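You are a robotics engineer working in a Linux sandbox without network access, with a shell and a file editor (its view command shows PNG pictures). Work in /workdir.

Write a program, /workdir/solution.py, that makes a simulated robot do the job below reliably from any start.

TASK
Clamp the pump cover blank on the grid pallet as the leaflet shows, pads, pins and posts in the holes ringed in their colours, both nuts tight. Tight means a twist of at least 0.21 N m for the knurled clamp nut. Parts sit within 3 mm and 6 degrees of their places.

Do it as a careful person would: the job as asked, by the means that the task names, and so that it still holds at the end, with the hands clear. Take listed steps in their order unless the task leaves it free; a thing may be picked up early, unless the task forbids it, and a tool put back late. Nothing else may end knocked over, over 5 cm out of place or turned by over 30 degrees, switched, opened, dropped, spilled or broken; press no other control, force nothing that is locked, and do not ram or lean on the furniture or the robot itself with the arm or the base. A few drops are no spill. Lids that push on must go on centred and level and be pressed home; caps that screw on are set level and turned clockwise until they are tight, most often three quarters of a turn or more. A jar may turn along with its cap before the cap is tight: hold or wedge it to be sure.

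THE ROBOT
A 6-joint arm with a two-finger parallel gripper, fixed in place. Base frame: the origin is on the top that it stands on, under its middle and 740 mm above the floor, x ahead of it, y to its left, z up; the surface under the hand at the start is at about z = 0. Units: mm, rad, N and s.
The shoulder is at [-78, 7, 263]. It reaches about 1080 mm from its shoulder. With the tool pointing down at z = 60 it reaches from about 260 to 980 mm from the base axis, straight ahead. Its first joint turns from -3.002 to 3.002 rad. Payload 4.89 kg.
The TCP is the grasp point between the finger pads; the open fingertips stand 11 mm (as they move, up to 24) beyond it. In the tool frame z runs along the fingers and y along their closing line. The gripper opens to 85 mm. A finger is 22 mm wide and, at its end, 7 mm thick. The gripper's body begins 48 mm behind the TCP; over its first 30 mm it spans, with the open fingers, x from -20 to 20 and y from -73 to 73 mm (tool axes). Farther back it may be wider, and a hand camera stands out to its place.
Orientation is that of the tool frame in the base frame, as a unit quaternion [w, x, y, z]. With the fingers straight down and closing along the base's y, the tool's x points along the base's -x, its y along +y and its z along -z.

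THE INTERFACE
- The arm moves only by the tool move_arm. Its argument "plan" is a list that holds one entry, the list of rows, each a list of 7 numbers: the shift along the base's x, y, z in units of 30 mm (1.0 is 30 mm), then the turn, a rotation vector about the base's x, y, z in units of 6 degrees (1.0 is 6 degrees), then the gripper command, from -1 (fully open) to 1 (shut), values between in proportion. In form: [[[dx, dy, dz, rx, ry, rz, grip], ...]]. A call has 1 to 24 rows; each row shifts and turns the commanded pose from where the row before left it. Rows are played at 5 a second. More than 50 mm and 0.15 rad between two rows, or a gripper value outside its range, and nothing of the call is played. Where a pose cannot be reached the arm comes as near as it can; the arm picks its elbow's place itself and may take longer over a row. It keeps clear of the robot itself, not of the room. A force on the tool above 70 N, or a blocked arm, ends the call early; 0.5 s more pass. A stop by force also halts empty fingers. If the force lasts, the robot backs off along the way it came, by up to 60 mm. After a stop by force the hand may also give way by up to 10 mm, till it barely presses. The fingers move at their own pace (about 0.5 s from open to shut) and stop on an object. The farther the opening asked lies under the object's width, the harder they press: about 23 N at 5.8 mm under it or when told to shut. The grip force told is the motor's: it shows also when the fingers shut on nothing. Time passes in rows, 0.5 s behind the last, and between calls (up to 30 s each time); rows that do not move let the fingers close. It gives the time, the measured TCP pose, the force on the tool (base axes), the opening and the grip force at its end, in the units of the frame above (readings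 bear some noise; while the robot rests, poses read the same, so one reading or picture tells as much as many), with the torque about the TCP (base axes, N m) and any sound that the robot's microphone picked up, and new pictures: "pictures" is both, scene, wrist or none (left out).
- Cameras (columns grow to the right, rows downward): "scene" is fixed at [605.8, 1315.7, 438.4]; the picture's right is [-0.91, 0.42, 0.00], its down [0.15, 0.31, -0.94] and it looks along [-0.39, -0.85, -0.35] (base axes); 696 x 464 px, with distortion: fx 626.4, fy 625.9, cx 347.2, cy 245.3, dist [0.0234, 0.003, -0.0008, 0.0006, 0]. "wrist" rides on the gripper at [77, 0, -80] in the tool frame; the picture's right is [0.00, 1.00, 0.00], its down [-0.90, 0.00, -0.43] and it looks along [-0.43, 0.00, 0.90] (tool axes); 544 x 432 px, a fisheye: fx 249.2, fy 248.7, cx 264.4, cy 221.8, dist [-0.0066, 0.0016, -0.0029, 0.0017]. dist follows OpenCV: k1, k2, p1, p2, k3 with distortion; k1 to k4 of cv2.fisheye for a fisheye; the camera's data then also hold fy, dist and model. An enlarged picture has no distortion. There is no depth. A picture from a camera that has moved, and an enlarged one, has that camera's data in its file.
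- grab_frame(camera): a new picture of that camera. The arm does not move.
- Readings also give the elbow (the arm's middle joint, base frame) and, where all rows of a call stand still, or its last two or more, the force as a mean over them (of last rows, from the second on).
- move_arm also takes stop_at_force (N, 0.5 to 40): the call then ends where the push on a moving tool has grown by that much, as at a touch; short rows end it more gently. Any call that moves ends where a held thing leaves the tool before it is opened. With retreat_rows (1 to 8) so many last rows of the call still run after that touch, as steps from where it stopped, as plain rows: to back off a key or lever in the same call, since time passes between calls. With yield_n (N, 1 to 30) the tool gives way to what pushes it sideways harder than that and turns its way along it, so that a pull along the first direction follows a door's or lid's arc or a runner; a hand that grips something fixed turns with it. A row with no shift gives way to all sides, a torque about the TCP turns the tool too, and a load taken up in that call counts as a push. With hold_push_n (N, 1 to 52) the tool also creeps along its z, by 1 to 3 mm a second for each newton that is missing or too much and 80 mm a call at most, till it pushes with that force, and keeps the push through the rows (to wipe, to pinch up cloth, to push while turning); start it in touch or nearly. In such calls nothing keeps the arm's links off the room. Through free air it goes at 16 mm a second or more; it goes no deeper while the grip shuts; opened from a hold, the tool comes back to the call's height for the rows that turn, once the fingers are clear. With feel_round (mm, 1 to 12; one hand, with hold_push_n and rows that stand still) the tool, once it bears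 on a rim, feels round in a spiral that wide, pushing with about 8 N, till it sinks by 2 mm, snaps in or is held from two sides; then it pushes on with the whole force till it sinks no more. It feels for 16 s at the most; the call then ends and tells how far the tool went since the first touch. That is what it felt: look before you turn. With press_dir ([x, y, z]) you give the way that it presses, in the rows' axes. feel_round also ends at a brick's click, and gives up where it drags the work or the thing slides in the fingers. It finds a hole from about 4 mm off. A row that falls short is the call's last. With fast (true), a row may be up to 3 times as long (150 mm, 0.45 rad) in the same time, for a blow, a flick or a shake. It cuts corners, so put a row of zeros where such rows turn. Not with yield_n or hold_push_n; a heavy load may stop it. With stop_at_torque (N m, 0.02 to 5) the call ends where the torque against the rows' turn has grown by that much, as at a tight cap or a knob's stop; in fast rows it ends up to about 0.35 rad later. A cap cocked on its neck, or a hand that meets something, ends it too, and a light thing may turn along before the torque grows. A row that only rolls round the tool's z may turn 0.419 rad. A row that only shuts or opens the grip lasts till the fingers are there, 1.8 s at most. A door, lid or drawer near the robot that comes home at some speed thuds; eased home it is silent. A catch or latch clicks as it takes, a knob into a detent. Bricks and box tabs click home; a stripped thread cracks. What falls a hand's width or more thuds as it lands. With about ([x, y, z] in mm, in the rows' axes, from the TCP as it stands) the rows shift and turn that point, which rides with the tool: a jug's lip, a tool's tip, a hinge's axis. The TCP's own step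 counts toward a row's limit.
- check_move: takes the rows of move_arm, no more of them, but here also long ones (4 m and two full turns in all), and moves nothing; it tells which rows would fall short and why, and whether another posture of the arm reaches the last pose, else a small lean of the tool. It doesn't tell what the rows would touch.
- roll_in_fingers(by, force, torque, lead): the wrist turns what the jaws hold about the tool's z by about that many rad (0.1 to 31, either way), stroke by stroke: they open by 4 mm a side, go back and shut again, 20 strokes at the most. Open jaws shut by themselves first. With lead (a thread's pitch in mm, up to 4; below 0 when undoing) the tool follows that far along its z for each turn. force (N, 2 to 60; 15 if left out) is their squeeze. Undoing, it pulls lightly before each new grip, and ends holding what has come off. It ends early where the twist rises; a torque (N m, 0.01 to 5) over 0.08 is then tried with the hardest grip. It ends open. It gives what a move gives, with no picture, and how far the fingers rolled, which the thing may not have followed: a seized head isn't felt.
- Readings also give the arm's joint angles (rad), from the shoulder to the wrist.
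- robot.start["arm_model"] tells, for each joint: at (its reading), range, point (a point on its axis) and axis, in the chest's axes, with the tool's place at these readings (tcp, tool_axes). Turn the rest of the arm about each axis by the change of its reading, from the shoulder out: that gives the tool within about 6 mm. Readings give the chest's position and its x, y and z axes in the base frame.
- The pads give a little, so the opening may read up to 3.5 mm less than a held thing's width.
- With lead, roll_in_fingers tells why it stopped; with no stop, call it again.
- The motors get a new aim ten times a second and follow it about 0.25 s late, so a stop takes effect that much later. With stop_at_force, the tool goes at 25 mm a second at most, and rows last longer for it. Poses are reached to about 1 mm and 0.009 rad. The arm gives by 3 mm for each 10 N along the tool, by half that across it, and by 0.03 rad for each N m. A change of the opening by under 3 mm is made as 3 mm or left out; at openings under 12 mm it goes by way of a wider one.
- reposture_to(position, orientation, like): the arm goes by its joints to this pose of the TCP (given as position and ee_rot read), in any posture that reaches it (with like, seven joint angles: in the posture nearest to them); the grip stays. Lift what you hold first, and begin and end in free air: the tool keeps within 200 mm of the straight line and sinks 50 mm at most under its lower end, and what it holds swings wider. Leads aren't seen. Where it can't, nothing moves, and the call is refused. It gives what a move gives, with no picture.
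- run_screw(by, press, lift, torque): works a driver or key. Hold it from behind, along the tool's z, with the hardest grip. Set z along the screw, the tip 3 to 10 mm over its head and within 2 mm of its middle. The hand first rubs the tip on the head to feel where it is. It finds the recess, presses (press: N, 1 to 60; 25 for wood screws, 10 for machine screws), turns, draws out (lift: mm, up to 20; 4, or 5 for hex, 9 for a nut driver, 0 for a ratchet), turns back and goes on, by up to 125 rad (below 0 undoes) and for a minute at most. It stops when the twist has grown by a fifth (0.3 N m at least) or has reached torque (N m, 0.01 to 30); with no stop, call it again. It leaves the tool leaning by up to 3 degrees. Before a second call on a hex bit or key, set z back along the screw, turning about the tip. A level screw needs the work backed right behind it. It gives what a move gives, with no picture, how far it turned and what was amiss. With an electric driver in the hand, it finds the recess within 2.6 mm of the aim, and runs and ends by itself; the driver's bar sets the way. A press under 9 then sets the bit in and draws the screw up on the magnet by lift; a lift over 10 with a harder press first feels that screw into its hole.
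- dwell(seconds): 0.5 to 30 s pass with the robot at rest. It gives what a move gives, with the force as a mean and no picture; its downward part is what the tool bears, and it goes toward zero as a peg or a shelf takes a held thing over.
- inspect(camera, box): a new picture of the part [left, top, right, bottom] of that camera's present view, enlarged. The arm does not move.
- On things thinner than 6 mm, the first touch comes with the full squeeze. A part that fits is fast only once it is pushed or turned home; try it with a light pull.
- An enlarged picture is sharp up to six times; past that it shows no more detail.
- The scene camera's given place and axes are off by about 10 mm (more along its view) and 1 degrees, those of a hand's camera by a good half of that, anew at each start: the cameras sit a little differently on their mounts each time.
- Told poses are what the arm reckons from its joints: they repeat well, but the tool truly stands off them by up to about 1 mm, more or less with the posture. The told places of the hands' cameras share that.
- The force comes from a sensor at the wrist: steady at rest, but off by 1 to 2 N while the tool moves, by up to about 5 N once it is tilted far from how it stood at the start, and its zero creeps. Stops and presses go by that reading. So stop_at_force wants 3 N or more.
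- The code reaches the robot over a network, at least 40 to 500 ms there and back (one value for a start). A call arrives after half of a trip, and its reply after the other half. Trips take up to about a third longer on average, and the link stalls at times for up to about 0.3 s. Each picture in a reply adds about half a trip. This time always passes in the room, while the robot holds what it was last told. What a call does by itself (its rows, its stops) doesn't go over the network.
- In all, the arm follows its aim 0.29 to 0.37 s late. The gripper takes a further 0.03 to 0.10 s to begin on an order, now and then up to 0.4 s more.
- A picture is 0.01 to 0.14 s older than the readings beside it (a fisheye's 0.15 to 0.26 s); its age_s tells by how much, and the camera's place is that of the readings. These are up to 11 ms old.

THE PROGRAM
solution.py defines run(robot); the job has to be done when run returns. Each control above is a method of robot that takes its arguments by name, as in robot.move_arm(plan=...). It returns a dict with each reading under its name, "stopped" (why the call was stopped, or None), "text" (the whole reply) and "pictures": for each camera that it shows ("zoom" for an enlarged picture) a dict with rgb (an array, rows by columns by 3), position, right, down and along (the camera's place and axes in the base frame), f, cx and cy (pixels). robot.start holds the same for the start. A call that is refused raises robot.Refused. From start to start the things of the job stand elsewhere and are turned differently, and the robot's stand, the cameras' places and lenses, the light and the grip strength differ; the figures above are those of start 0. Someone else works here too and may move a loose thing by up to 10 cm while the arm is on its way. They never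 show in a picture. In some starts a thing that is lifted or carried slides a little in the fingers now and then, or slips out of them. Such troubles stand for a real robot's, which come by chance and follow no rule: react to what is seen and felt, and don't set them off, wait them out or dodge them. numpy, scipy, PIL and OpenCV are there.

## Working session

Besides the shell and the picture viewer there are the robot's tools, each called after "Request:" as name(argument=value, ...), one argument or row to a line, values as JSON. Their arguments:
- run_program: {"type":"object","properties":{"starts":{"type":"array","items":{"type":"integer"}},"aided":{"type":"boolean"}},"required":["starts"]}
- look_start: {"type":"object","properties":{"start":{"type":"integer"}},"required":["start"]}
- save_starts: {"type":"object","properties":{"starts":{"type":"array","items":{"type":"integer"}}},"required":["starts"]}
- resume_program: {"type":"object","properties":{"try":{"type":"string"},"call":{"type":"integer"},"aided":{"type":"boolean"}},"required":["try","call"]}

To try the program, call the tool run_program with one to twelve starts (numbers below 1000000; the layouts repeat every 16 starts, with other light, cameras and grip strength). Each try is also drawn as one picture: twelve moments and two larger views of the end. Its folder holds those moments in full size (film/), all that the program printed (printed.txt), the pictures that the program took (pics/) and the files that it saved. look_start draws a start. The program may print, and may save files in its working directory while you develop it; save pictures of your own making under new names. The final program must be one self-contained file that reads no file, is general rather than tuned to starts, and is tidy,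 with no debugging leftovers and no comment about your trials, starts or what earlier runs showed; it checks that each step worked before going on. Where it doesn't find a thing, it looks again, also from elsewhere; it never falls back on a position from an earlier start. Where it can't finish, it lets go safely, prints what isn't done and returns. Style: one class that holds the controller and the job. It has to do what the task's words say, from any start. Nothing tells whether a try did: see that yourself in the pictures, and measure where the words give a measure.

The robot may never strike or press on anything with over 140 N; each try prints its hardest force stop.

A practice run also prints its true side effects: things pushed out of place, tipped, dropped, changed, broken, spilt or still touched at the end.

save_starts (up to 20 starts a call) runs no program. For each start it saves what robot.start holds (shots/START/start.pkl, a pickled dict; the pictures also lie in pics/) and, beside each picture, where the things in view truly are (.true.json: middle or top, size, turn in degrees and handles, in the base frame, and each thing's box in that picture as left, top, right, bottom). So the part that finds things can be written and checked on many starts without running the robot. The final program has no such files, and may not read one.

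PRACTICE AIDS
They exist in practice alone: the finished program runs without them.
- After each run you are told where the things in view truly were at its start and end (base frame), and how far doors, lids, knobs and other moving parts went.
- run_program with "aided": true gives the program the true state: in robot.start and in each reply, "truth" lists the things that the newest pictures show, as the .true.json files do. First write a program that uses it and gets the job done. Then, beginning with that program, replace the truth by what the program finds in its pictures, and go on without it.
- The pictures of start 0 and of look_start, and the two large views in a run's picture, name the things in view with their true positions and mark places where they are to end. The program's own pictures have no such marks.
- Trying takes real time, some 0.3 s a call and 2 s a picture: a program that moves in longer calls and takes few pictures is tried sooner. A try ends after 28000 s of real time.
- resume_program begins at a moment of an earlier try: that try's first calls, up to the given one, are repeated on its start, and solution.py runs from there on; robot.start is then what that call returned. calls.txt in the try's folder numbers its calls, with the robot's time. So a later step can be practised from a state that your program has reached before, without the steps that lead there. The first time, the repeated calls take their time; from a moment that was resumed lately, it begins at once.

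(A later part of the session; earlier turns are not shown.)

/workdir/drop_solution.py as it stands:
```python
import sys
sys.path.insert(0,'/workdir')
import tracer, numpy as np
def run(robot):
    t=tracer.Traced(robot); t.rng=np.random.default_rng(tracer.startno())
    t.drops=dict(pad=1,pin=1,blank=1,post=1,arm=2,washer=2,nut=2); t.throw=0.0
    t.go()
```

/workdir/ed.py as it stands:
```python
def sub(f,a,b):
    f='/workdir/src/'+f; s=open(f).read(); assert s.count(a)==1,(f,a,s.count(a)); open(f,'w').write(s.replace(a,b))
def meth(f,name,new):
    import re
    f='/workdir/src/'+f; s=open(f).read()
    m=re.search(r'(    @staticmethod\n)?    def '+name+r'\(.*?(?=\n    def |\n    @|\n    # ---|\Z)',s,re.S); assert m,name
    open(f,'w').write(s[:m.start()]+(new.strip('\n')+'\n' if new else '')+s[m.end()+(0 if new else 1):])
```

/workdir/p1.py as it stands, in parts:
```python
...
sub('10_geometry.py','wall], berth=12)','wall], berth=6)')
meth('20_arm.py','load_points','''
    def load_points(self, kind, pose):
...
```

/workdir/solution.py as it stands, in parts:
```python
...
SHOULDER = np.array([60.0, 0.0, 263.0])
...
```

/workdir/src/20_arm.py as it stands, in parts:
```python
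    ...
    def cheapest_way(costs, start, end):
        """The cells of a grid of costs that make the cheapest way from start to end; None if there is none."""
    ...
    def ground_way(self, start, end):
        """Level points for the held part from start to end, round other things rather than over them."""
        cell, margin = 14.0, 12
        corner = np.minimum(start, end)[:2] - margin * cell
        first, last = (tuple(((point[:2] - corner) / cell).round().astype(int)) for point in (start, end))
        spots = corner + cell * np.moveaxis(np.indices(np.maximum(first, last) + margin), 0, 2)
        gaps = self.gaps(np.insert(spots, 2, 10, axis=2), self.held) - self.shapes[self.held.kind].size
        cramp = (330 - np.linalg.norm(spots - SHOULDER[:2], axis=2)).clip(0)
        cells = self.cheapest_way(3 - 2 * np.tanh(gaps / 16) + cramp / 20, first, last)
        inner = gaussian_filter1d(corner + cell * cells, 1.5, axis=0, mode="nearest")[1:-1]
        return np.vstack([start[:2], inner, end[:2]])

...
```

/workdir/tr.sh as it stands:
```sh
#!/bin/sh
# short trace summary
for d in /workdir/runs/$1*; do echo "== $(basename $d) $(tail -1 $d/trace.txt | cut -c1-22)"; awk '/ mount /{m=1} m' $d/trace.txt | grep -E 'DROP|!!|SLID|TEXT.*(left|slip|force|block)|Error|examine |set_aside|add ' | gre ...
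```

View /workdir/t.png

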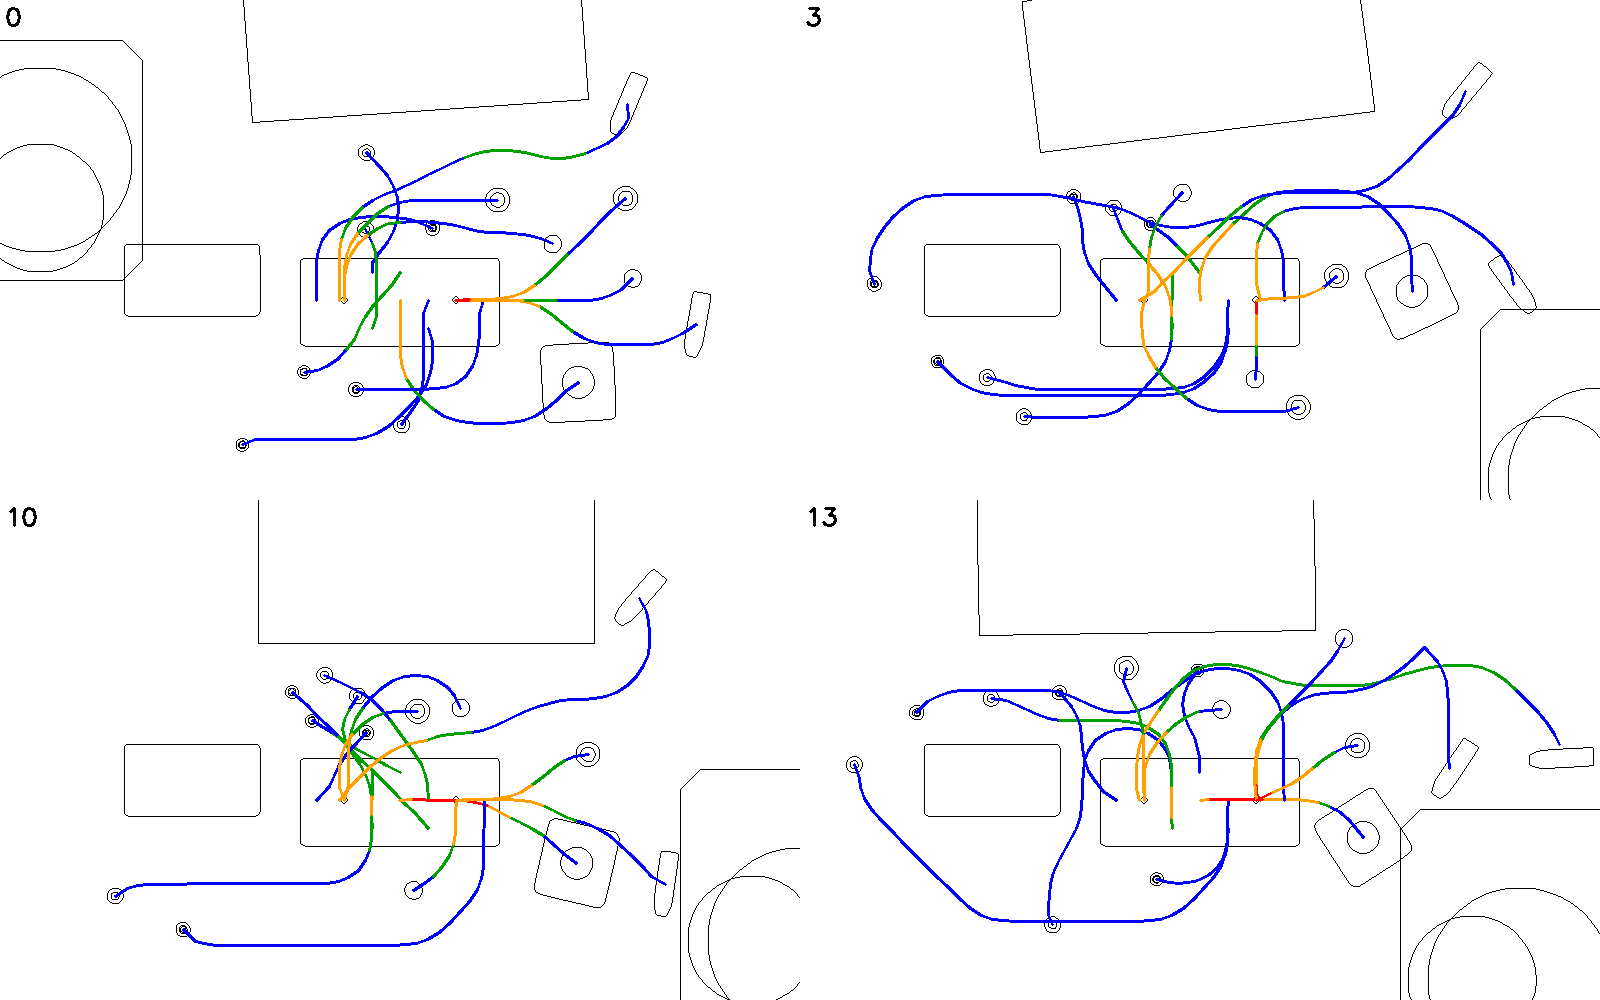

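```bash
cd /workdir && cat > p3.py <<'E'
from ed import *
sub('20_arm.py','''        gaps = self.gaps(np.insert(spots, 2, 10, axis=2), self.held) - self.shapes[self.held.kind].size
        cramp = (330 - np.linalg.norm(spots - SHOULDER[:2], axis=2)).clip(0)
        cells = self.cheapest_way(3 - 2 * np.tanh(gaps / 16) + cramp / 20, first, last)
''','''        costs = 1 + (330 - np.linalg.norm(spots - SHOULDER[:2], axis=2)).clip(0) / 20
        for height in 10, 80:
            gaps = self.gaps(np.insert(spots, 2, height, axis=2), self.held) - self.shapes[self.held.kind].size
            costs += 2 - 2 * np.tanh(gaps / 16)
        cells = self.cheapest_way(costs, first, last)
''')
E
python3 p3.py && ./build.sh && python3 t_low.py 10 13 5 6 | cut -c1-300 && cp drop_solution.py solution.py
```

```text
1609 job.py
10 pad low34/0.1s pad low15/0.1s pad low15/0.1s pin low12/0.0s pin low15/0.1s blank low20/0.2s post low10/0.0s post low37/0.1s arm low43/0.2s arm low19/0.2s washer low20/0.1s washer low12/0.1s nut low14/0.1s nut low18/0.1s
13 pad low28/0.1s pad low28/0.1s pad low44/0.1s pin low11/0.0s pin low14/0.1s blank low24/0.2s post low12/0.0s post low44/0.1s arm low48/0.2s arm low13/0.1s aside arm low28/0.1s washer low13/0.1s washer low16/0.1s nut low14/0.1s nut low16/0.1s
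5 pad low13/0.1s pad low16/0.1s pad low24/0.1s pin low27/0.1s pin low8/0.0s blank low22/0.1s post low24/0.1s post low22/0.1s arm NONE/0.1s arm low20/0.1s washer low13/0.1s washer low25/0.1s nut low18/0.1s nut low26/0.1s
6 pad low26/0.1s pad low15/0.1s pad low25/0.1s pin low22/0.1s pin low33/0.1s blank low23/0.2s post low13/0.1s post low29/0.1s arm low16/0.1s arm low46/0.2s washer low18/0.1s washer low14/0.1s nut low18/0.1s nut low14/0.1s
```

Request:
run_program(
  starts=[18,19,22,23,26,29],
  aided=true,
)

```text
start 18: the program crashed; ended at 274 s after 134 calls; force stops 0; side effects: none; picture: runs/024_start18/film.png
truly, at the start (base frame, mm): rest pad middle [460.0, -61.0, 16.0], turned -27.0 degrees; rest pad middle [725.0, -31.0, 16.0], turned 10.0 degrees; rest pad middle [654.0, -299.0, 16.0], turned -55.0 degrees; locating pin middle [514.0, -268.0, 24.0], turned 97.0 degrees; locating pin middle [598.0, -258.0, 24.0], turned -98.0 degrees; heel post middle [757.0, -273.0, 9.0], turned -13.0 degrees; heel post middle [806.0, -72.0, 26.0], turned 84.0 degrees; pump cover blank middle [270.0, -90.0, 17.0], turned -145.0 degrees; clamp arm middle [304.0, -316.0, 8.0], turned -159.0 degrees; thick washer middle [147.0, -437.0, 5.0], turned -24.0 degrees; clamp arm middle [166.0, -122.0, 8.0], turned -85.0 degrees; thick washer middle [294.0, -231.0, 5.0], turned -166.0 degrees; knurled clamp nut middle [552.0, -316.0, 7.0], turned -69.0 degrees; knurled clamp nut middle [195.0, -271.0, 7.0], turned 156.0 degrees; pallet leaflet middle [543.0, -476.0, 133.0], turned 178.0 degrees; grid pallet middle [500.0, -172.0, 42.0], turned 180.0 degrees
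truly, at the end (base frame, mm): rest pad middle [535.0, -140.0, 22.0], turned -27.0 degrees; rest pad middle [535.0, -210.0, 22.0], turned -20.0 degrees; rest pad middle [580.0, -251.0, 10.0], turned -7.0 degrees; locating pin middle [514.0, -268.0, 24.0], turned 97.0 degrees; locating pin middle [598.0, -258.0, 24.0], turned -98.0 degrees; heel post middle [757.0, -273.0, 9.0], turned -13.0 degrees; heel post middle [806.0, -72.0, 26.0], turned 84.0 degrees; pump cover blank middle [270.0, -90.0, 17.0], turned -145.0 degrees; clamp arm middle [304.0, -316.0, 8.0], turned -159.0 degrees; thick washer middle [147.0, -437.0, 5.0], turned -24.0 degrees; clamp arm middle [166.0, -122.0, 8.0], turned -85.0 degrees; thick washer middle [294.0, -231.0, 5.0], turned -166.0 degrees; knurled clamp nut middle [647.0, -305.0, 7.0], turned -66.0 degrees; knurled clamp nut middle [195.0, -271.0, 7.0], turned 156.0 degrees; grid pallet middle [500.0, -172.0, 42.0], turned -180.0 degrees; pin holder middle [793.0, -210.0, 9.0], turned 162.0 degrees
Setback with the pad: a move ended early: out of reach.
Traceback (most recent call last):
  File "solution.py", line 7, in run
    t.go()
    ~~~~^^
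  File "/workdir/tracer.py", line 67, in go
    try: (f or s.run)()
         ~~~~~~~~~~~~^^
  File "/workdir/job.py", line 1600, in run
    self.take_step(*steps[0])
    ~~~~~~~~~~~~~~^^^^^^^^^^^
  File "/workdir/job.py", line 1577, in take_step
    self.mount(kind, seat)
    ~~~~~~~~~~^^^^^^^^^^^^
  File "/workdir/tracer.py", line 77, in g
    r=f(s,*a,**k)
  File "/workdir/job.py", line 1538, in mount
    part = self.fetch(kind, seat)
  File "/workdir/job.py", line 1526, in fetch
    if self.pick(kind, seat):
       ~~~~~~~~~^^^^^^^^^^^^
  File "/workdir/tracer.py", line 77, in g
    r=f(s,*a,**k)
  File "/workdir/job.py", line 1277, in pick
    self.drag_clear(loose[0])
    ~~~~~~~~~~~~~~~^^^^^^^^^^
  File "/workdir/tracer.py", line 77, in g
    r=f(s,*a,**k)
  File "/workdir/job.py", line 1312, in drag_clear
    self.set_opening(0)
    ~~~~~~~~~~~~~~~~^^^
  File "/workdir/tracer.py", line 37, in set_opening
    if o==0: s.say('shut w',s.reading['width'],'lean',np.degrees(np.arccos(min(1,-s.tool[2,2]))).round(),'at',s.tool[:3,3],'griplean',np.degrees(np.arccos(np.clip(-s.held.grip[2,2],-1,1))).round())
                                                                                                                                                                    ^^^^^^^^^^^
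AttributeError: 'NoneType' object has no attribute 'grip'

start 19: the program ran to its end; ended at 1014 s after 451 calls; force stops 0; side effects: gp arm0 is still touched; picture: runs/024_start19/film.png
truly, at the start (base frame, mm): rest pad middle [720.0, -79.0, 16.0], turned 41.0 degrees; rest pad middle [608.0, -340.0, 16.0], turned 40.0 degrees; rest pad middle [766.0, -128.0, 16.0], turned 3.0 degrees; locating pin middle [562.0, -320.0, 24.0], turned 89.0 degrees; locating pin middle [828.0, -148.0, 24.0], turned -34.0 degrees; heel post middle [907.0, -245.0, 26.0], turned -44.0 degrees; heel post middle [658.0, -354.0, 26.0], turned -173.0 degrees; pump cover blank middle [235.0, -236.0, 17.0], turned -155.0 degrees; clamp arm middle [168.0, -485.0, 8.0], turned -129.0 degrees; thick washer middle [522.0, -359.0, 5.0], turned -141.0 degrees; clamp arm middle [108.0, -244.0, 8.0], turned -54.0 degrees; thick washer middle [431.0, -126.0, 5.0], turned 103.0 degrees; knurled clamp nut middle [329.0, -255.0, 7.0], turned -98.0 degrees; knurled clamp nut middle [377.0, -91.0, 7.0], turned -16.0 degrees; pallet leaflet middle [502.0, -529.0, 133.0], turned -173.0 degrees
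truly, at the end (base frame, mm): rest pad middle [535.0, -260.0, 22.0], turned 10.0 degrees; rest pad middle [535.0, -190.0, 22.0], turned 18.0 degrees; locating pin middle [500.0, -260.0, 30.0], turned 73.0 degrees; locating pin middle [465.0, -190.0, 30.0], turned -19.0 degrees; heel post middle [605.0, -225.0, 32.0], turned -59.0 degrees; heel post middle [395.0, -225.0, 32.0], turned -33.0 degrees; pump cover blank middle [500.0, -225.0, 55.0], turned -180.0 degrees; clamp arm middle [515.0, -294.0, 387.0], turned 4.0 degrees; thick washer middle [443.0, -385.0, 5.0], turned -169.0 degrees; clamp arm middle [576.0, -225.0, 58.0], turned 0.0 degrees; thick washer middle [431.0, -126.0, 5.0], turned 103.0 degrees; knurled clamp nut middle [329.0, -255.0, 7.0], turned -98.0 degrees; knurled clamp nut middle [377.0, -91.0, 7.0], turned -16.0 degrees; pallet leaflet middle [502.0, -529.0, 133.0], turned -173.0 degrees; grid pallet middle [500.0, -222.0, 42.0], turned 180.0 degrees
Setback with the pad: a move ended early: out of reach.
Setback with the pin: a move ended early: out of reach.
Setback with the blank: a move ended early: out of reach.
Setback with the post: a move ended early: out of reach.
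Setback with the arm: a move ended early: out of reach.
Setback with the arm: a move ended early: out of reach.
Setback with the arm: no free way leads there.
Setback with the arm: no free way leads there.
Setback with the arm: no free way leads there.
Setback with the arm: no free way leads there.
Setback with the arm: no free way leads there.
Setback with the arm: no free way leads there.
Setback with the arm: no free way leads there.
Setback with the arm: no free way leads there.
Stopped: the arm could not be mounted. Not done: arm, washer, washer, nut, nut, the last tightening of the nuts.
The hand stays where it is: no free way leads there.

start 22: the program ran to its end; ended at 472 s after 233 calls; force stops 0; side effects: gp pin0 is still touched; picture: runs/024_start22/film.png
truly, at the start (base frame, mm): rest pad middle [604.0, -211.0, 16.0], turned -73.0 degrees; rest pad middle [723.0, -363.0, 16.0], turned -41.0 degrees; rest pad middle [740.0, 32.0, 16.0], turned -14.0 degrees; locating pin middle [764.0, -278.0, 24.0], turned 108.0 degrees; locating pin middle [863.0, -75.0, 24.0], turned -77.0 degrees; heel post middle [717.0, -265.0, 26.0], turned 156.0 degrees; heel post middle [561.0, -275.0, 26.0], turned 112.0 degrees; pump cover blank middle [234.0, -136.0, 17.0], turned 153.0 degrees; clamp arm middle [382.0, -257.0, 8.0], turned -39.0 degrees; thick washer middle [418.0, -30.0, 5.0], turned -120.0 degrees; clamp arm middle [93.0, -290.0, 8.0], turned 11.0 degrees; thick washer middle [315.0, -255.0, 5.0], turned -22.0 degrees; knurled clamp nut middle [524.0, -222.0, 7.0], turned -119.0 degrees; knurled clamp nut middle [459.0, -257.0, 7.0], turned -97.0 degrees; pallet leaflet middle [443.0, -418.0, 133.0], turned 177.0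 degrees
truly, at the end (base frame, mm): rest pad middle [535.0, -160.0, 22.0], turned -90.0 degrees; rest pad middle [465.0, -125.0, 22.0], turned -116.0 degrees; rest pad middle [535.0, -90.0, 22.0], turned -29.0 degrees; locating pin middle [641.0, -253.0, 230.0], turned 28.0 degrees; locating pin middle [500.0, -160.0, 30.0], turned -122.0 degrees; heel post middle [717.0, -265.0, 26.0], turned 156.0 degrees; heel post middle [561.0, -275.0, 26.0], turned 112.0 degrees; pump cover blank middle [234.0, -136.0, 17.0], turned 153.0 degrees; clamp arm middle [382.0, -257.0, 8.0], turned -39.0 degrees; thick washer middle [418.0, -30.0, 5.0], turned -120.0 degrees; clamp arm middle [93.0, -290.0, 8.0], turned 11.0 degrees; thick washer middle [315.0, -255.0, 5.0], turned -22.0 degrees; knurled clamp nut middle [524.0, -222.0, 7.0], turned -119.0 degrees; knurled clamp nut middle [459.0, -257.0, 7.0], turned -97.0 degrees; pin holder middle [760.0, -150.0, 9.0], turned 180.0 degrees; grid pallet middle [500.0, -122.0, 42.0], turned -180.0 degrees
Setback with the pad: a move ended early: out of reach.
Setback with the pin: a move ended early: out of reach.
Setback with the pin: no free way leads there.
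Setback with the pin: no free way leads there.
Setback with the pin: no free way leads there.
Setback with the pin: no free way leads there.
Setback with the pin: no free way leads there.
Setback with the pin: no free way leads there.
Setback with the pin: no free way leads there.
Setback with the pin: no free way leads there.
Stopped: the pin could not be mounted. Not done: pin, blank, post, post, arm, arm, washer, washer, nut, nut, the last tightening of the nuts.
The hand stays where it is: no free way leads there.

start 23: the program crashed; ended at 1048 s after 541 calls; force stops 0; side effects: none; picture: runs/024_start23/film.png
truly, at the start (base frame, mm): rest pad middle [737.0, -157.0, 16.0], turned -45.0 degrees; rest pad middle [600.0, -361.0, 16.0], turned -59.0 degrees; rest pad middle [693.0, -135.0, 16.0], turned -168.0 degrees; locating pin middle [486.0, -323.0, 24.0], turned 91.0 degrees; locating pin middle [587.0, -310.0, 24.0], turned 115.0 degrees; heel post middle [795.0, -163.0, 26.0], turned 149.0 degrees; heel post middle [645.0, -179.0, 26.0], turned 21.0 degrees; pump cover blank middle [210.0, -141.0, 17.0], turned 164.0 degrees; clamp arm middle [76.0, -262.0, 8.0], turned -65.0 degrees; thick washer middle [464.0, -365.0, 5.0], turned 173.0 degrees; clamp arm middle [146.0, -458.0, 8.0], turned 102.0 degrees; thick washer middle [307.0, -338.0, 5.0], turned 99.0 degrees; knurled clamp nut middle [256.0, -247.0, 7.0], turned 178.0 degrees; knurled clamp nut middle [195.0, -350.0, 7.0], turned -168.0 degrees
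truly, at the end (base frame, mm): rest pad middle [485.0, -190.0, 22.0], turned -60.0 degrees; locating pin middle [415.0, -190.0, 30.0], turned -178.0 degrees; locating pin middle [450.0, -260.0, 30.0], turned 119.0 degrees; heel post middle [555.0, -225.0, 32.0], turned 121.0 degrees; heel post middle [345.0, -225.0, 32.0], turned 37.0 degrees; pump cover blank middle [450.0, -225.0, 55.0], turned 180.0 degrees; clamp arm middle [526.0, -225.0, 58.0], turned 0.0 degrees; thick washer middle [520.0, -225.0, 71.0], turned -152.0 degrees; clamp arm middle [373.0, -225.0, 58.0], turned 180.0 degrees; thick washer middle [492.0, -289.0, 5.0], turned 131.0 degrees; knurled clamp nut middle [256.0, -247.0, 7.0], turned 178.0 degrees; knurled clamp nut middle [195.0, -350.0, 7.0], turned -168.0 degrees; grid pallet middle [450.0, -222.0, 42.0], turned -180.0 degrees; pin holder middle [710.0, -250.0, 9.0], turned 180.0 degrees; pallet leaflet middle [443.0, -554.0, 133.0], turned -176.0 degrees
Setback with the pad: a move ended early: out of reach.
Setback with the pin: a move ended early: out of reach.
Setback with the blank: a move ended early: out of reach.
Setback with the post: a move ended early: out of reach.
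Setback with the post: a move ended early: stopped in row 10: the held thing left the tool; the commanded pose is now the measured one.
Setback with the arm: a move ended early: out of reach.
Setback with the arm: a move ended early: out of reach.
Setback with the arm: no free way leads there.
Setback with the washer: a move ended early: out of reach.
Setback with the washer: a move ended early: out of reach.
Traceback (most recent call last):
  File "solution.py", line 7, in run
    t.go()
    ~~~~^^
  File "/workdir/tracer.py", line 67, in go
    try: (f or s.run)()
         ~~~~~~~~~~~~^^
  File "/workdir/job.py", line 1600, in run
    self.take_step(*steps[0])
    ~~~~~~~~~~~~~~^^^^^^^^^^^
  File "/workdir/job.py", line 1577, in take_step
    self.mount(kind, seat)
    ~~~~~~~~~~^^^^^^^^^^^^
  File "/workdir/tracer.py", line 77, in g
    r=f(s,*a,**k)
  File "/workdir/job.py", line 1538, in mount
    part = self.fetch(kind, seat)
  File "/workdir/job.py", line 1526, in fetch
    if self.pick(kind, seat):
       ~~~~~~~~~^^^^^^^^^^^^
  File "/workdir/tracer.py", line 77, in g
    r=f(s,*a,**k)
  File "/workdir/job.py", line 1277, in pick
    self.drag_clear(loose[0])
    ~~~~~~~~~~~~~~~^^^^^^^^^^
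  File "/workdir/tracer.py", line 77, in g
    r=f(s,*a,**k)
  File "/workdir/job.py", line 1312, in drag_clear
    self.set_opening(0)
    ~~~~~~~~~~~~~~~~^^^
  File "/workdir/tracer.py", line 37, in set_opening
    if o==0: s.say('shut w',s.reading['width'],'lean',np.degrees(np.arccos(min(1,-s.tool[2,2]))).round(),'at',s.tool[:3,3],'griplean',np.degrees(np.arccos(np.clip(-s.held.grip[2,2],-1,1))).round())
                                                                                                                                                                    ^^^^^^^^^^^
AttributeError: 'NoneType' object has no attribute 'grip'

start 26: the program ran to its end; ended at 1714 s after 715 calls; force stops 0; side effects: none; picture: runs/024_start26/film.png
truly, at the start (base frame, mm): rest pad middle [856.0, -55.0, 16.0], turned 108.0 degrees; rest pad middle [553.0, -305.0, 16.0], turned -97.0 degrees; rest pad middle [594.0, -331.0, 16.0], turned -20.0 degrees; locating pin middle [610.0, -274.0, 24.0], turned 93.0 degrees; locating pin middle [635.0, -310.0, 24.0], turned -105.0 degrees; heel post middle [771.0, -13.0, 26.0], turned 133.0 degrees; heel post middle [542.0, -259.0, 26.0], turned 113.0 degrees; pump cover blank middle [279.0, -96.0, 17.0], turned 167.0 degrees; clamp arm middle [168.0, -70.0, 8.0], turned -98.0 degrees; thick washer middle [424.0, -290.0, 5.0], turned -68.0 degrees; clamp arm middle [201.0, -427.0, 8.0], turned -131.0 degrees; thick washer middle [483.0, -62.0, 5.0], turned 92.0 degrees; knurled clamp nut middle [478.0, -286.0, 7.0], turned 133.0 degrees; knurled clamp nut middle [265.0, -232.0, 7.0], turned 171.0 degrees; pallet leaflet middle [467.0, -465.0, 133.0], turned 180.0 degrees
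truly, at the end (base frame, mm): rest pad middle [465.0, -174.0, 22.0], turned -90.0 degrees; rest pad middle [535.0, -139.0, 22.0], turned 25.0 degrees; locating pin middle [465.0, -139.0, 30.0], turned 3.0 degrees; heel post middle [395.0, -173.0, 32.0], turned -4.0 degrees; heel post middle [605.0, -174.0, 32.0], turned 151.0 degrees; pump cover blank middle [500.0, -174.0, 55.0], turned -180.0 degrees; clamp arm middle [424.0, -174.0, 58.0], turned 180.0 degrees; thick washer middle [569.0, -174.0, 71.0], turned 133.0 degrees; clamp arm middle [576.0, -174.0, 58.0], turned -1.0 degrees; thick washer middle [430.0, -173.0, 71.0], turned 77.0 degrees; knurled clamp nut middle [570.0, -174.0, 83.0], turned -17.0 degrees; knurled clamp nut middle [430.0, -174.0, 83.0], turned 41.0 degrees; grid pallet middle [500.0, -171.0, 42.0], turned 180.0 degrees; pallet leaflet middle [467.0, -465.0, 133.0], turned 180.0 degrees; pin holder middle [760.0, -200.0, 9.0], turned 180.0 degrees
Setback with the pad: a move ended early: out of reach.
Setback with the pin: a move ended early: out of reach.
Setback with the pin: the pin has left the fingers.
Setback with the blank: a move ended early: out of reach.
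Setback with the post: the post is no longer where it was.
Setback with the post: a move ended early: out of reach.
Setback with the arm: a move ended early: out of reach.
Setback with the arm: the fingers met something on the way to the arm.
Setback with the arm: a move ended early: out of reach.
Setback with the washer: a move ended early: out of reach.
Setback with the washer: a move ended early: out of reach.
Setback with the nut: a move ended early: out of reach.
Setback with the nut: a move ended early: out of reach.
The blank is clamped and both nuts are tight.

start 29: the program crashed; ended at 1159 s after 514 calls; force stops 0; side effects: none; picture: runs/024_start29/film.png
truly, at the start (base frame, mm): rest pad middle [584.0, -69.0, 16.0], turned 12.0 degrees; rest pad middle [832.0, -269.0, 16.0], turned 61.0 degrees; rest pad middle [661.0, -352.0, 16.0], turned 147.0 degrees; locating pin middle [454.0, -126.0, 24.0], turned 132.0 degrees; locating pin middle [403.0, -387.0, 24.0], turned -69.0 degrees; heel post middle [576.0, -359.0, 26.0], turned 113.0 degrees; heel post middle [754.0, -334.0, 26.0], turned -29.0 degrees; pump cover blank middle [196.0, -178.0, 17.0], turned -147.0 degrees; clamp arm middle [83.0, -263.0, 8.0], turned -124.0 degrees; thick washer middle [373.0, -338.0, 5.0], turned 7.0 degrees; clamp arm middle [-52.0, -277.0, 8.0], turned -177.0 degrees; thick washer middle [220.0, -427.0, 5.0], turned 177.0 degrees; knurled clamp nut middle [492.0, -390.0, 7.0], turned -31.0 degrees; knurled clamp nut middle [203.0, -293.0, 7.0], turned -21.0 degrees
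truly, at the end (base frame, mm): rest pad middle [435.0, -259.0, 22.0], turned 34.0 degrees; rest pad middle [435.0, -189.0, 22.0], turned 132.0 degrees; locating pin middle [400.0, -260.0, 30.0], turned 88.0 degrees; locating pin middle [365.0, -190.0, 30.0], turned -157.0 degrees; heel post middle [505.0, -224.0, 32.0], turned 72.0 degrees; heel post middle [295.0, -225.0, 32.0], turned 62.0 degrees; pump cover blank middle [400.0, -224.0, 55.0], turned -180.0 degrees; clamp arm middle [324.0, -225.0, 58.0], turned -180.0 degrees; thick washer middle [572.0, -360.0, 5.0], turned -64.0 degrees; clamp arm middle [476.0, -224.0, 58.0], turned 1.0 degrees; thick washer middle [220.0, -427.0, 5.0], turned 177.0 degrees; knurled clamp nut middle [492.0, -390.0, 7.0], turned -31.0 degrees; knurled clamp nut middle [203.0, -293.0, 7.0], turned -21.0 degrees; pin holder middle [660.0, -250.0, 9.0], turned 180.0 degrees; grid pallet middle [400.0, -221.0, 42.0], turned -180.0 degrees; pallet leaflet middle [467.0, -528.0, 133.0], turned -179.0 degrees
Setback with the pad: a move ended early: out of reach.
Setback with the pin: a move ended early: out of reach.
Setback with the pin: the fingers did not get the pin.
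Setback with the blank: a move ended early: stopped in row 7: the held thing left the tool; the commanded pose is now the measured one.
Setback with the post: a move ended early: out of reach.
Setback with the post: a move ended early: stopped in row 5: the held thing left the tool; the commanded pose is now the measured one.
Setback with the post: a move ended early: stopped in row 3: the held thing left the tool; the commanded pose is now the measured one.
Setback with the arm: a move ended early: out of reach.
Setback with the arm: a move ended early: out of reach.
Setback with the washer: a move ended early: out of reach.
Traceback (most recent call last):
  File "solution.py", line 7, in run
    t.go()
    ~~~~^^
  File "/workdir/tracer.py", line 67, in go
    try: (f or s.run)()
         ~~~~~~~~~~~~^^
  File "/workdir/job.py", line 1600, in run
    self.take_step(*steps[0])
    ~~~~~~~~~~~~~~^^^^^^^^^^^
  File "/workdir/job.py", line 1577, in take_step
    self.mount(kind, seat)
    ~~~~~~~~~~^^^^^^^^^^^^
  File "/workdir/tracer.py", line 77, in g
    r=f(s,*a,**k)
  File "/workdir/job.py", line 1538, in mount
    part = self.fetch(kind, seat)
  File "/workdir/job.py", line 1526, in fetch
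    if self.pick(kind, seat):
       ~~~~~~~~~^^^^^^^^^^^^
  File "/workdir/tracer.py", line 77, in g
    r=f(s,*a,**k)
  File "/workdir/job.py", line 1277, in pick
    self.drag_clear(loose[0])
    ~~~~~~~~~~~~~~~^^^^^^^^^^
  File "/workdir/tracer.py", line 77, in g
    r=f(s,*a,**k)
  File "/workdir/job.py", line 1312, in drag_clear
    self.set_opening(0)
    ~~~~~~~~~~~~~~~~^^^
  File "/workdir/tracer.py", line 37, in set_opening
    if o==0: s.say('shut w',s.reading['width'],'lean',np.degrees(np.arccos(min(1,-s.tool[2,2]))).round(),'at',s.tool[:3,3],'griplean',np.degrees(np.arccos(np.clip(-s.held.grip[2,2],-1,1))).round())
                                                                                                                                                                    ^^^^^^^^^^^
AttributeError: 'NoneType' object has no attribute 'grip'
```

```bash
cd /workdir && sed -i 's/if o==0: s.say/if o==0 and s.held: s.say/' tracer.py && ./tr.sh 024 150 30 | grep -v -E 'examine [a-z]* $' ; tail -42 runs/024_start22/trace.txt | head -16 | cut -c1-190
```

```text
== 024_start18 [ 134    274s  236r] e
[ 84 174s 161r] DROP pad [-52. 81. 49.] [([40.0, -114.0, 16.0], 0), ([-225.0, -145.0, 16.0], 0), ([-80.0, 76.0, 10.0], 90)]
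[ 88 181s 167r] add nut [ 647.1 -306.01 6.75] tilt 0 m0.00 pic24 err [ 0.1 -1.01 -0.25] tilt 0
[ 97 196s 187r] add pad [ 580.52 -251.81 9.88] tilt 90 m0.00 pic27 err [ 0.52 -0.81 -0.12] tilt 90
[ 134 274s 236r] !! drag_clear AttributeError("'NoneType' object has no attribute 'grip'")
AttributeError: 'NoneType' object has no attribute 'grip'
== 024_start19 [ 451   1014s  753r] e
[ 109 266s 240r] DROP pad [-51. 48. 57.] [([-219.0, -146.0, 16.0], 0), ([-78.0, 52.0, 28.0], 89), ([-265.0, -97.0, 16.0], 0)]
[ 122 285s 264r] add pad [ 579.69 -278.74 27.45] tilt 90 m0.77 pic34 err [ 0.69 -0.74 -0.55] tilt 89
[ 132 318s 282r] set_aside
[ 149 345s 306r] add pad [ 421.33 -355.97 9.87] tilt 90 m0.00 pic39 err [ 1.33 -0.97 -0.13] tilt 90
[ 221 501s 405r] DROP pin [ 1. 34. 51.] [([1.0, 35.0, 30.0], 1), ([-327.0, -77.0, 24.0], 0)]
[ 234 520s 425r] add pin [ 500.49 -260.99 29.84] tilt 0 m0.62 pic54 err [ 0.49 -0.99 -0.16] tilt 0
[ 267 598s 473r] DROP blank [ 0. -0. 90.] [([1.0, -0.0, 55.0], 0)]
[ 280 616s 508r] add blank [ 500.6 -225.3 54.75] tilt 0 m0.75 pic62 err [ 0.6 -0.3 -0.25] tilt 0
[ 293 664s 530r] DROP post [-105. -0. 62.] [([-406.0, 20.0, 26.0], 0), ([-103.0, -2.0, 27.0], 90)]
[ 306 683s 551r] add post [ 604.98 -224.79 26.68] tilt 90 m0.75 pic67 err [ 0.98 -0.79 -0.32] tilt 90
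[ 315 710s 563r] set_aside
[ 332 737s 586r] add post [660.96 -94.36 8.89] tilt 90 m0.00 pic72 err [ 0.96 -0.36 -0.11] tilt 90
[ 384 858s 646r] DROP arm [-33. 36. 98.] [([-14.0, 70.0, 11.0], 90), ([392.0, 19.0, 8.0], 0)]
[ 397 876s 669r] add arm [ 514.45 -295.48 11. ] tilt 90 m0.00 pic83 err [ 0.45 -0.48 0. ] tilt 90
[ 412 927s 694r] DROP arm [-13. 105. 50.] [([-13.0, 70.0, 11.0], 90), ([7.0, 107.0, 8.0], 0)]
[ 416 934s 701r] add arm [ 495.34 -333.15 8.02] tilt 0 m0.00 pic85 err [ 1.34 -1.15 0.02] tilt 0
[ 416 934s 701r] add washer [ 444.74 -386.18 4.85] tilt 0 m0.00 pic85 err [ 1.74 -1.18 -0.15] tilt 0
[ 444 1000s 743r] set_aside
[ 444 1000s 743r] !! set_aside ('no free way leads there')
[ 445 1002s 744r] set_aside
[ 445 1002s 744r] !! set_aside ('no free way leads there')
[ 446 1004s 746r] set_aside
[ 446 1004s 746r] !! set_aside ('no free way leads there')
== 024_start22 [ 233    472s  405r] e
[ 77 158s 156r] DROP pad [-35. 35. 52.] [([-44.0, 48.0, 34.0], 0), ([-223.0, 238.0, 16.0], 0), ([-239.0, -157.0, 16.0], 0)]
[ 90 176s 180r] add pad [ 545.65 -172.73 34.17] tilt 0 m0.85 pic25 err [0.65 0.27 0.17] tilt 0
[ 157 312s 277r] DROP pin [-84. 93. 49.] [([-85.0, 101.0, 8.0], 90), ([-362.0, -50.0, 24.0], 0)]
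[ 170 334s 307r] add pin [ 586.59 -226.24 7.93] tilt 90 m0.00 pic39 err [ 0.59 -0.24 -0.07] tilt 90
[ 198 398s 348r] set_aside
[ 215 425s 375r] add pin [ 640.84 -253.87 7.92] tilt 90 m0.00 pic47 err [ 0.84 -0.87 -0.08] tilt 90
[ 226 460s 397r] set_aside
[ 226 460s 397r] !! set_aside ('no free way leads there')
[ 227 462s 398r] set_aside
[ 227 462s 398r] !! set_aside ('no free way leads there')
[ 228 463s 399r] set_aside
[ 228 463s 399r] !! set_aside ('no free way leads there')
[ 229 465s 401r] set_aside
[ 229 465s 401r] !! set_aside ('no free way leads there')
[ 230 467s 402r] set_aside
[ 230 467s 402r] !! set_aside ('no free way leads there')
[ 231 468s 403r] set_aside
[ 231 468s 403r] !! set_aside ('no free way leads there')
[ 232 470s 404r] set_aside
[ 232 470s 404r] !! set_aside ('no free way leads there')
[ 233 472s 405r] set_aside
[ 233 472s 405r] !! set_aside ('no free way leads there')
[ 233 472s 405r] set_aside
[ 233 472s 405r] !! set_aside ('no free way leads there')
== 024_start23 [ 541   1048s  835r] e
[ 78 160s 149r] DROP pad [-43. 55. 49.] [([-287.0, -68.0, 16.0], 0), ([-53.0, 107.0, 10.0], 90), ([-243.0, -90.0, 16.0], 0)]
[ 91 175s 170r] add pad [ 502.66 -332.29 9.87] tilt 90 m0.00 pic24 err [-0.34 -0.29 -0.13] tilt 90
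[ 138 269s 237r] set_aside
[ 155 292s 265r] add pad [ 549.53 -375.86 9.88] tilt 90 m0.00 pic35 err [-0.47 -0.86 -0.12] tilt 90
[ 189 359s 312r] DROP pin [-0. 34. 51.] [([-36.0, 98.0, 24.0], 0), ([0.0, 35.0, 30.0], 0)]
[ 202 375s 332r] add pin [ 450.77 -260.95 29.13] tilt 0 m0.55 pic44 err [ 0.77 -0.95 -0.87] tilt 0
[ 234 447s 387r] DROP blank [ 3. -71. 91.] [([15.0, -92.0, 28.0], 12)]
[ 247 463s 420r] add blank [ 434.83 -133.79 27.47] tilt 12 m0.82 pic52 err [-0.17 -0.79 -0.53] tilt 12
[ 278 537s 466r] DROP post [-120. -7. 58.] [([-345.0, -62.0, 26.0], 0), ([-142.0, -21.0, 26.0], 0)]
[ 291 553s 485r] add post [ 591.88 -203.46 25.75] tilt 0 m0.00 pic60 err [-0.12 0.54 -0.25] tilt 0
[ 302 579s 498r] TEXT [ 685.7 -141.3 72.93] 0.0 ['stopped in row 10: the held thing left the tool; the commanded pose is now the measured one']
[ 302 579s 498r] !! ('a move ended early: stopped in row 10: the held thing left the tool; the commanded pose is now the measured one')
[ 306 586s 504r] add post [ 731.49 -147.25 25.75] tilt 0 m0.00 pic62 err [ 0.49 -0.25 -0.25] tilt 0
[ 357 683s 581r] DROP arm [-74. 24. 106.] [([374.0, 36.0, 8.0], 0), ([-74.0, 71.0, 11.0], 90)]
[ 370 698s 606r] add arm [ 523.62 -296.94 11. ] tilt 90 m0.00 pic73 err [-0.38 -0.94 0. ] tilt 90
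[ 385 746s 629r] DROP arm [ 80. 147. 34.] [([107.0, 169.0, 8.0], 0), ([-74.0, 71.0, 11.0], 90)]
[ 389 753s 635r] add arm [ 342.84 -394.26 7.99] tilt 0 m0.00 pic75 err [-0.16 -0.26 -0.01] tilt 0
[ 417 810s 664r] set_aside
[ 417 810s 665r] !! set_aside ('no free way leads there')
[ 430 827s 686r] add arm [ 486.85 -285.51 11. ] tilt 90 m0.00 pic83 err [-0.15 -0.51 0. ] tilt 90
[ 440 862s 702r] set_aside
[ 482 942s 756r] DROP washer [-70. 42. 86.] [([-68.0, 73.0, 5.0], 0), ([143.0, 112.0, 5.0], 0)]
== 024_start26 [ 715   1714s 1645r] e
[ 76 151s 137r] DROP pad [-35. -35. 65.] [([-357.0, -224.0, 10.0], 90), ([-53.0, 129.0, 16.0], 0), ([-94.0, 155.0, 16.0], 0)]
[ 107 211s 207r] add pad [856.53 46.05 9.88] tilt 90 m0.00 pic30 err [-0.47 -1.95 -0.12] tilt 90
[ 176 349s 301r] DROP pin [-16. 43. 81.] [([-101.0, 115.0, 8.0], 90), ([-135.0, 134.0, 24.0], 0)]
[ 189 365s 320r] add pin [ 600.75 -292.94 7.92] tilt 90 m0.00 pic44 err [-0.25 -1.94 -0.08] tilt 90
[ 223 440s 373r] !! ('the pin has left the fingers')
[ 236 457s 393r] add pin [ 464.69 -140.99 30.11] tilt 0 m0.74 pic53 err [-0.31 -0.99 0.11] tilt 0
[ 249 492s 412r] DROP blank [ 1. 0. 90.] [([-15.0, -19.0, 55.0], 0)]
[ 262 508s 441r] add blank [ 515.15 -157.96 54.92] tilt 0 m0.80 pic58 err [ 0.15 -0.96 -0.08] tilt 0
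[ 285 574s 492r] !! look_again ('the post is no longer where it was')
[ 297 593s 520r] add post [ 528.9 -295.99 8.9 ] tilt 90 m0.00 pic66 err [-0.1 -0.99 -0.1 ] tilt 90
[ 310 626s 538r] DROP post [-105. -0. 62.] [([-139.0, -43.0, 9.0], 90), ([-29.0, 119.0, 9.0], 90)]
[ 323 642s 556r] add post [ 639.24 -134.05 8.91] tilt 90 m0.00 pic71 err [ 0.24 -1.05 -0.09] tilt 90
[ 333 670s 572r] set_aside
[ 350 694s 596r] add post [ 560.44 -306.84 8.89] tilt 90 m0.00 pic76 err [ 0.44 -0.84 -0.11] tilt 90
[ 380 763s 632r] set_aside
[ 397 786s 652r] add post [651.3 -46.54 8.89] tilt 90 m0.00 pic84 err [-0.7 -1.54 -0.11] tilt 90
[ 430 862s 695r] DROP arm [-79. 27. 105.] [([332.0, -105.0, 8.0], 0), ([-72.0, 75.0, 8.0], 0)]
[ 443 878s 720r] add arm [ 572. -251.75 7.67] tilt 2 m0.80 pic92 err [-0. -0.75 -0.33] tilt 0
[ 450 906s 733r] !! pick ('the fingers met something on the way to the arm')
== 024_start29 [ 514   1159s  869r] e
[ 82 196s 169r] DROP pad [-35. 36. 43.] [([-184.0, -155.0, 16.0], 0), ([-35.0, 36.0, 22.0], 0), ([-261.0, 129.0, 16.0], 0)]
[ 95 216s 193r] add pad [ 435.53 -258.61 21.85] tilt 0 m0.83 pic25 err [ 0.53 1.39 -0.15] tilt 0
[ 146 327s 266r] DROP pin [-0. 36. 59.] [([-54.0, -98.0, 24.0], 0), ([-2.0, 103.0, 8.0], 90)]
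[ 159 347s 291r] add pin [ 402.4 -326.51 7.92] tilt 90 m0.00 pic36 err [ 0.4 0.49 -0.08] tilt 90
[ 186 412s 334r] !! pick ('the fingers did not get the pin')
[ 191 422s 342r] add pad [ 484.22 -385.92 16.45] tilt 0 m0.00 pic41 err [ 49.22 -125.92 -5.55] tilt 0
[ 200 441s 359r] add pin [ 391.54 -395.71 7.92] tilt 90 m0.00 pic44 err [ 0.54 0.29 -0.08] tilt 90
[ 232 517s 408r] TEXT [ 259.71 -223.7 92.87] 0.0 ['stopped in row 7: the held thing left the tool; the commanded pose is now the measured one']
[ 232 517s 408r] !! ('a move ended early: stopped in row 7: the held thing left the tool; the commanded pose is now the measured one')
[ 245 537s 439r] add blank [ 211.09 -193.01 16.95] tilt 0 m0.00 pic52 err [ 0.09 0.99 -0.05] tilt 0
[ 276 621s 493r] DROP post [-145. 51. 51.] [([-148.0, 87.0, 26.0], 0), ([-353.0, 111.0, 26.0], 0)]
[ 289 642s 519r] add post [ 549.48 -309.22 25.75] tilt 0 m0.00 pic60 err [ 0.48 1.78 -0.25] tilt 0
[ 300 671s 536r] TEXT [ 787.92 -307.66 71.89] 0.0 ['stopped in row 5: the held thing left the tool; the commanded pose is now the measured one']
[ 300 671s 536r] !! ('a move ended early: stopped in row 5: the held thing left the tool; the commanded pose is now the measured one')
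[ 313 697s 561r] add post [ 724.64 -363.07 8.9 ] tilt 90 m0.00 pic65 err [ 0.64 0.93 -0.1 ] tilt 90
[ 343 766s 600r] TEXT [ 706.65 -344.74 49.84] 0.0 ['stopped in row 3: the held thing left the tool; the commanded pose is now the measured one']
[ 343 766s 600r] !! ('a move ended early: stopped in row 3: the held thing left the tool; the commanded pose is now the measured one')
[ 347 773s 606r] add pad [ 502.36 -387.6 16.45] tilt 0 m0.00 pic70 err [ 67.36 -127.6 -5.55] tilt 0
[ 356 790s 624r] add post [ 725.62 -364.71 8.9 ] tilt 90 m0.00 pic73 err [ 0.62 1.29 -0.1 ] tilt 90
[ 384 862s 658r] set_aside
[ 409 918s 692r] DROP arm [-76. 0. 101.] [([317.0, 39.0, 8.0], 0), ([-76.0, 2.0, 63.0], 6)]
[ 422 937s 719r] add arm [ 476.36 -224.38 62.96] tilt 6 m0.77 pic84 err [ 0.36 1.62 -0.04] tilt 6
[ 183    369s  330r]   grip [0. 0. 0.] [0. 0. 0.] err [ 0.41  0.55 -0.29] tilt 0
[ 183    369s  331r]   fit pallet pic41 m=0.80 moved [-0.08  0.13  0.01] [ 0.   -0.    0.09] err [0.61 0.3  0.17] tilt 0
[ 185    374s  334r]   touch True left [ 0.23 -0.2   6.17] F [-0.4, 0.0, 0.6] w 16.1 
[ 189    379s  337r]   fit pin pic42 m=0.88 moved [0.08 0.12 0.15] [-0.03  0.09 -0.  ] err [ 0.8   0.44 -0.18] tilt 0
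[ 189    379s  337r] mount pin 
[ 194    389s  343r]   again pin pic43 tilt 90 err [ 1.08 -0.04  0.02] tilt 90
[ 196    395s  346r]   touch False left [0. 0. 0.] F [-0.5, -0.4, -0.2] w 27.6 
[ 197    397s  347r]   shut w 15.7 lean 1.0 at [ 589.52 -227.25   26.82] griplean 90.0
[ 198    398s  348r]   set_aside
[ 201    401s  352r]     grip [0. 0. 0.] [0. 0. 0.] err [ 0.64 -0.85 -0.52] tilt 90
[ 203    406s  355r]     touch True left [-0.07 -0.11  9.91] F [-0.3, 0.2, 0.5] w 15.7 
[ 206    411s  359r]     examine pin  
[ 215    425s  375r]       add pin [ 640.84 -253.87    7.92] tilt 90 m0.00 pic47 err [ 0.84 -0.87 -0.08] tilt 90
[ 222    450s  390r]   again pin pic48 tilt 90 err [ 0.63 -0.86 -0.1 ] tilt 90
[ 224    456s  393r]   touch False left [0. 0. 0.] F [0.0, 0.9, -0.4] w 27.6 
[ 225    458s  395r]   shut w 15.7 lean 36.0 at [ 633.66 -240.11   29.46] griplean 54.0
```

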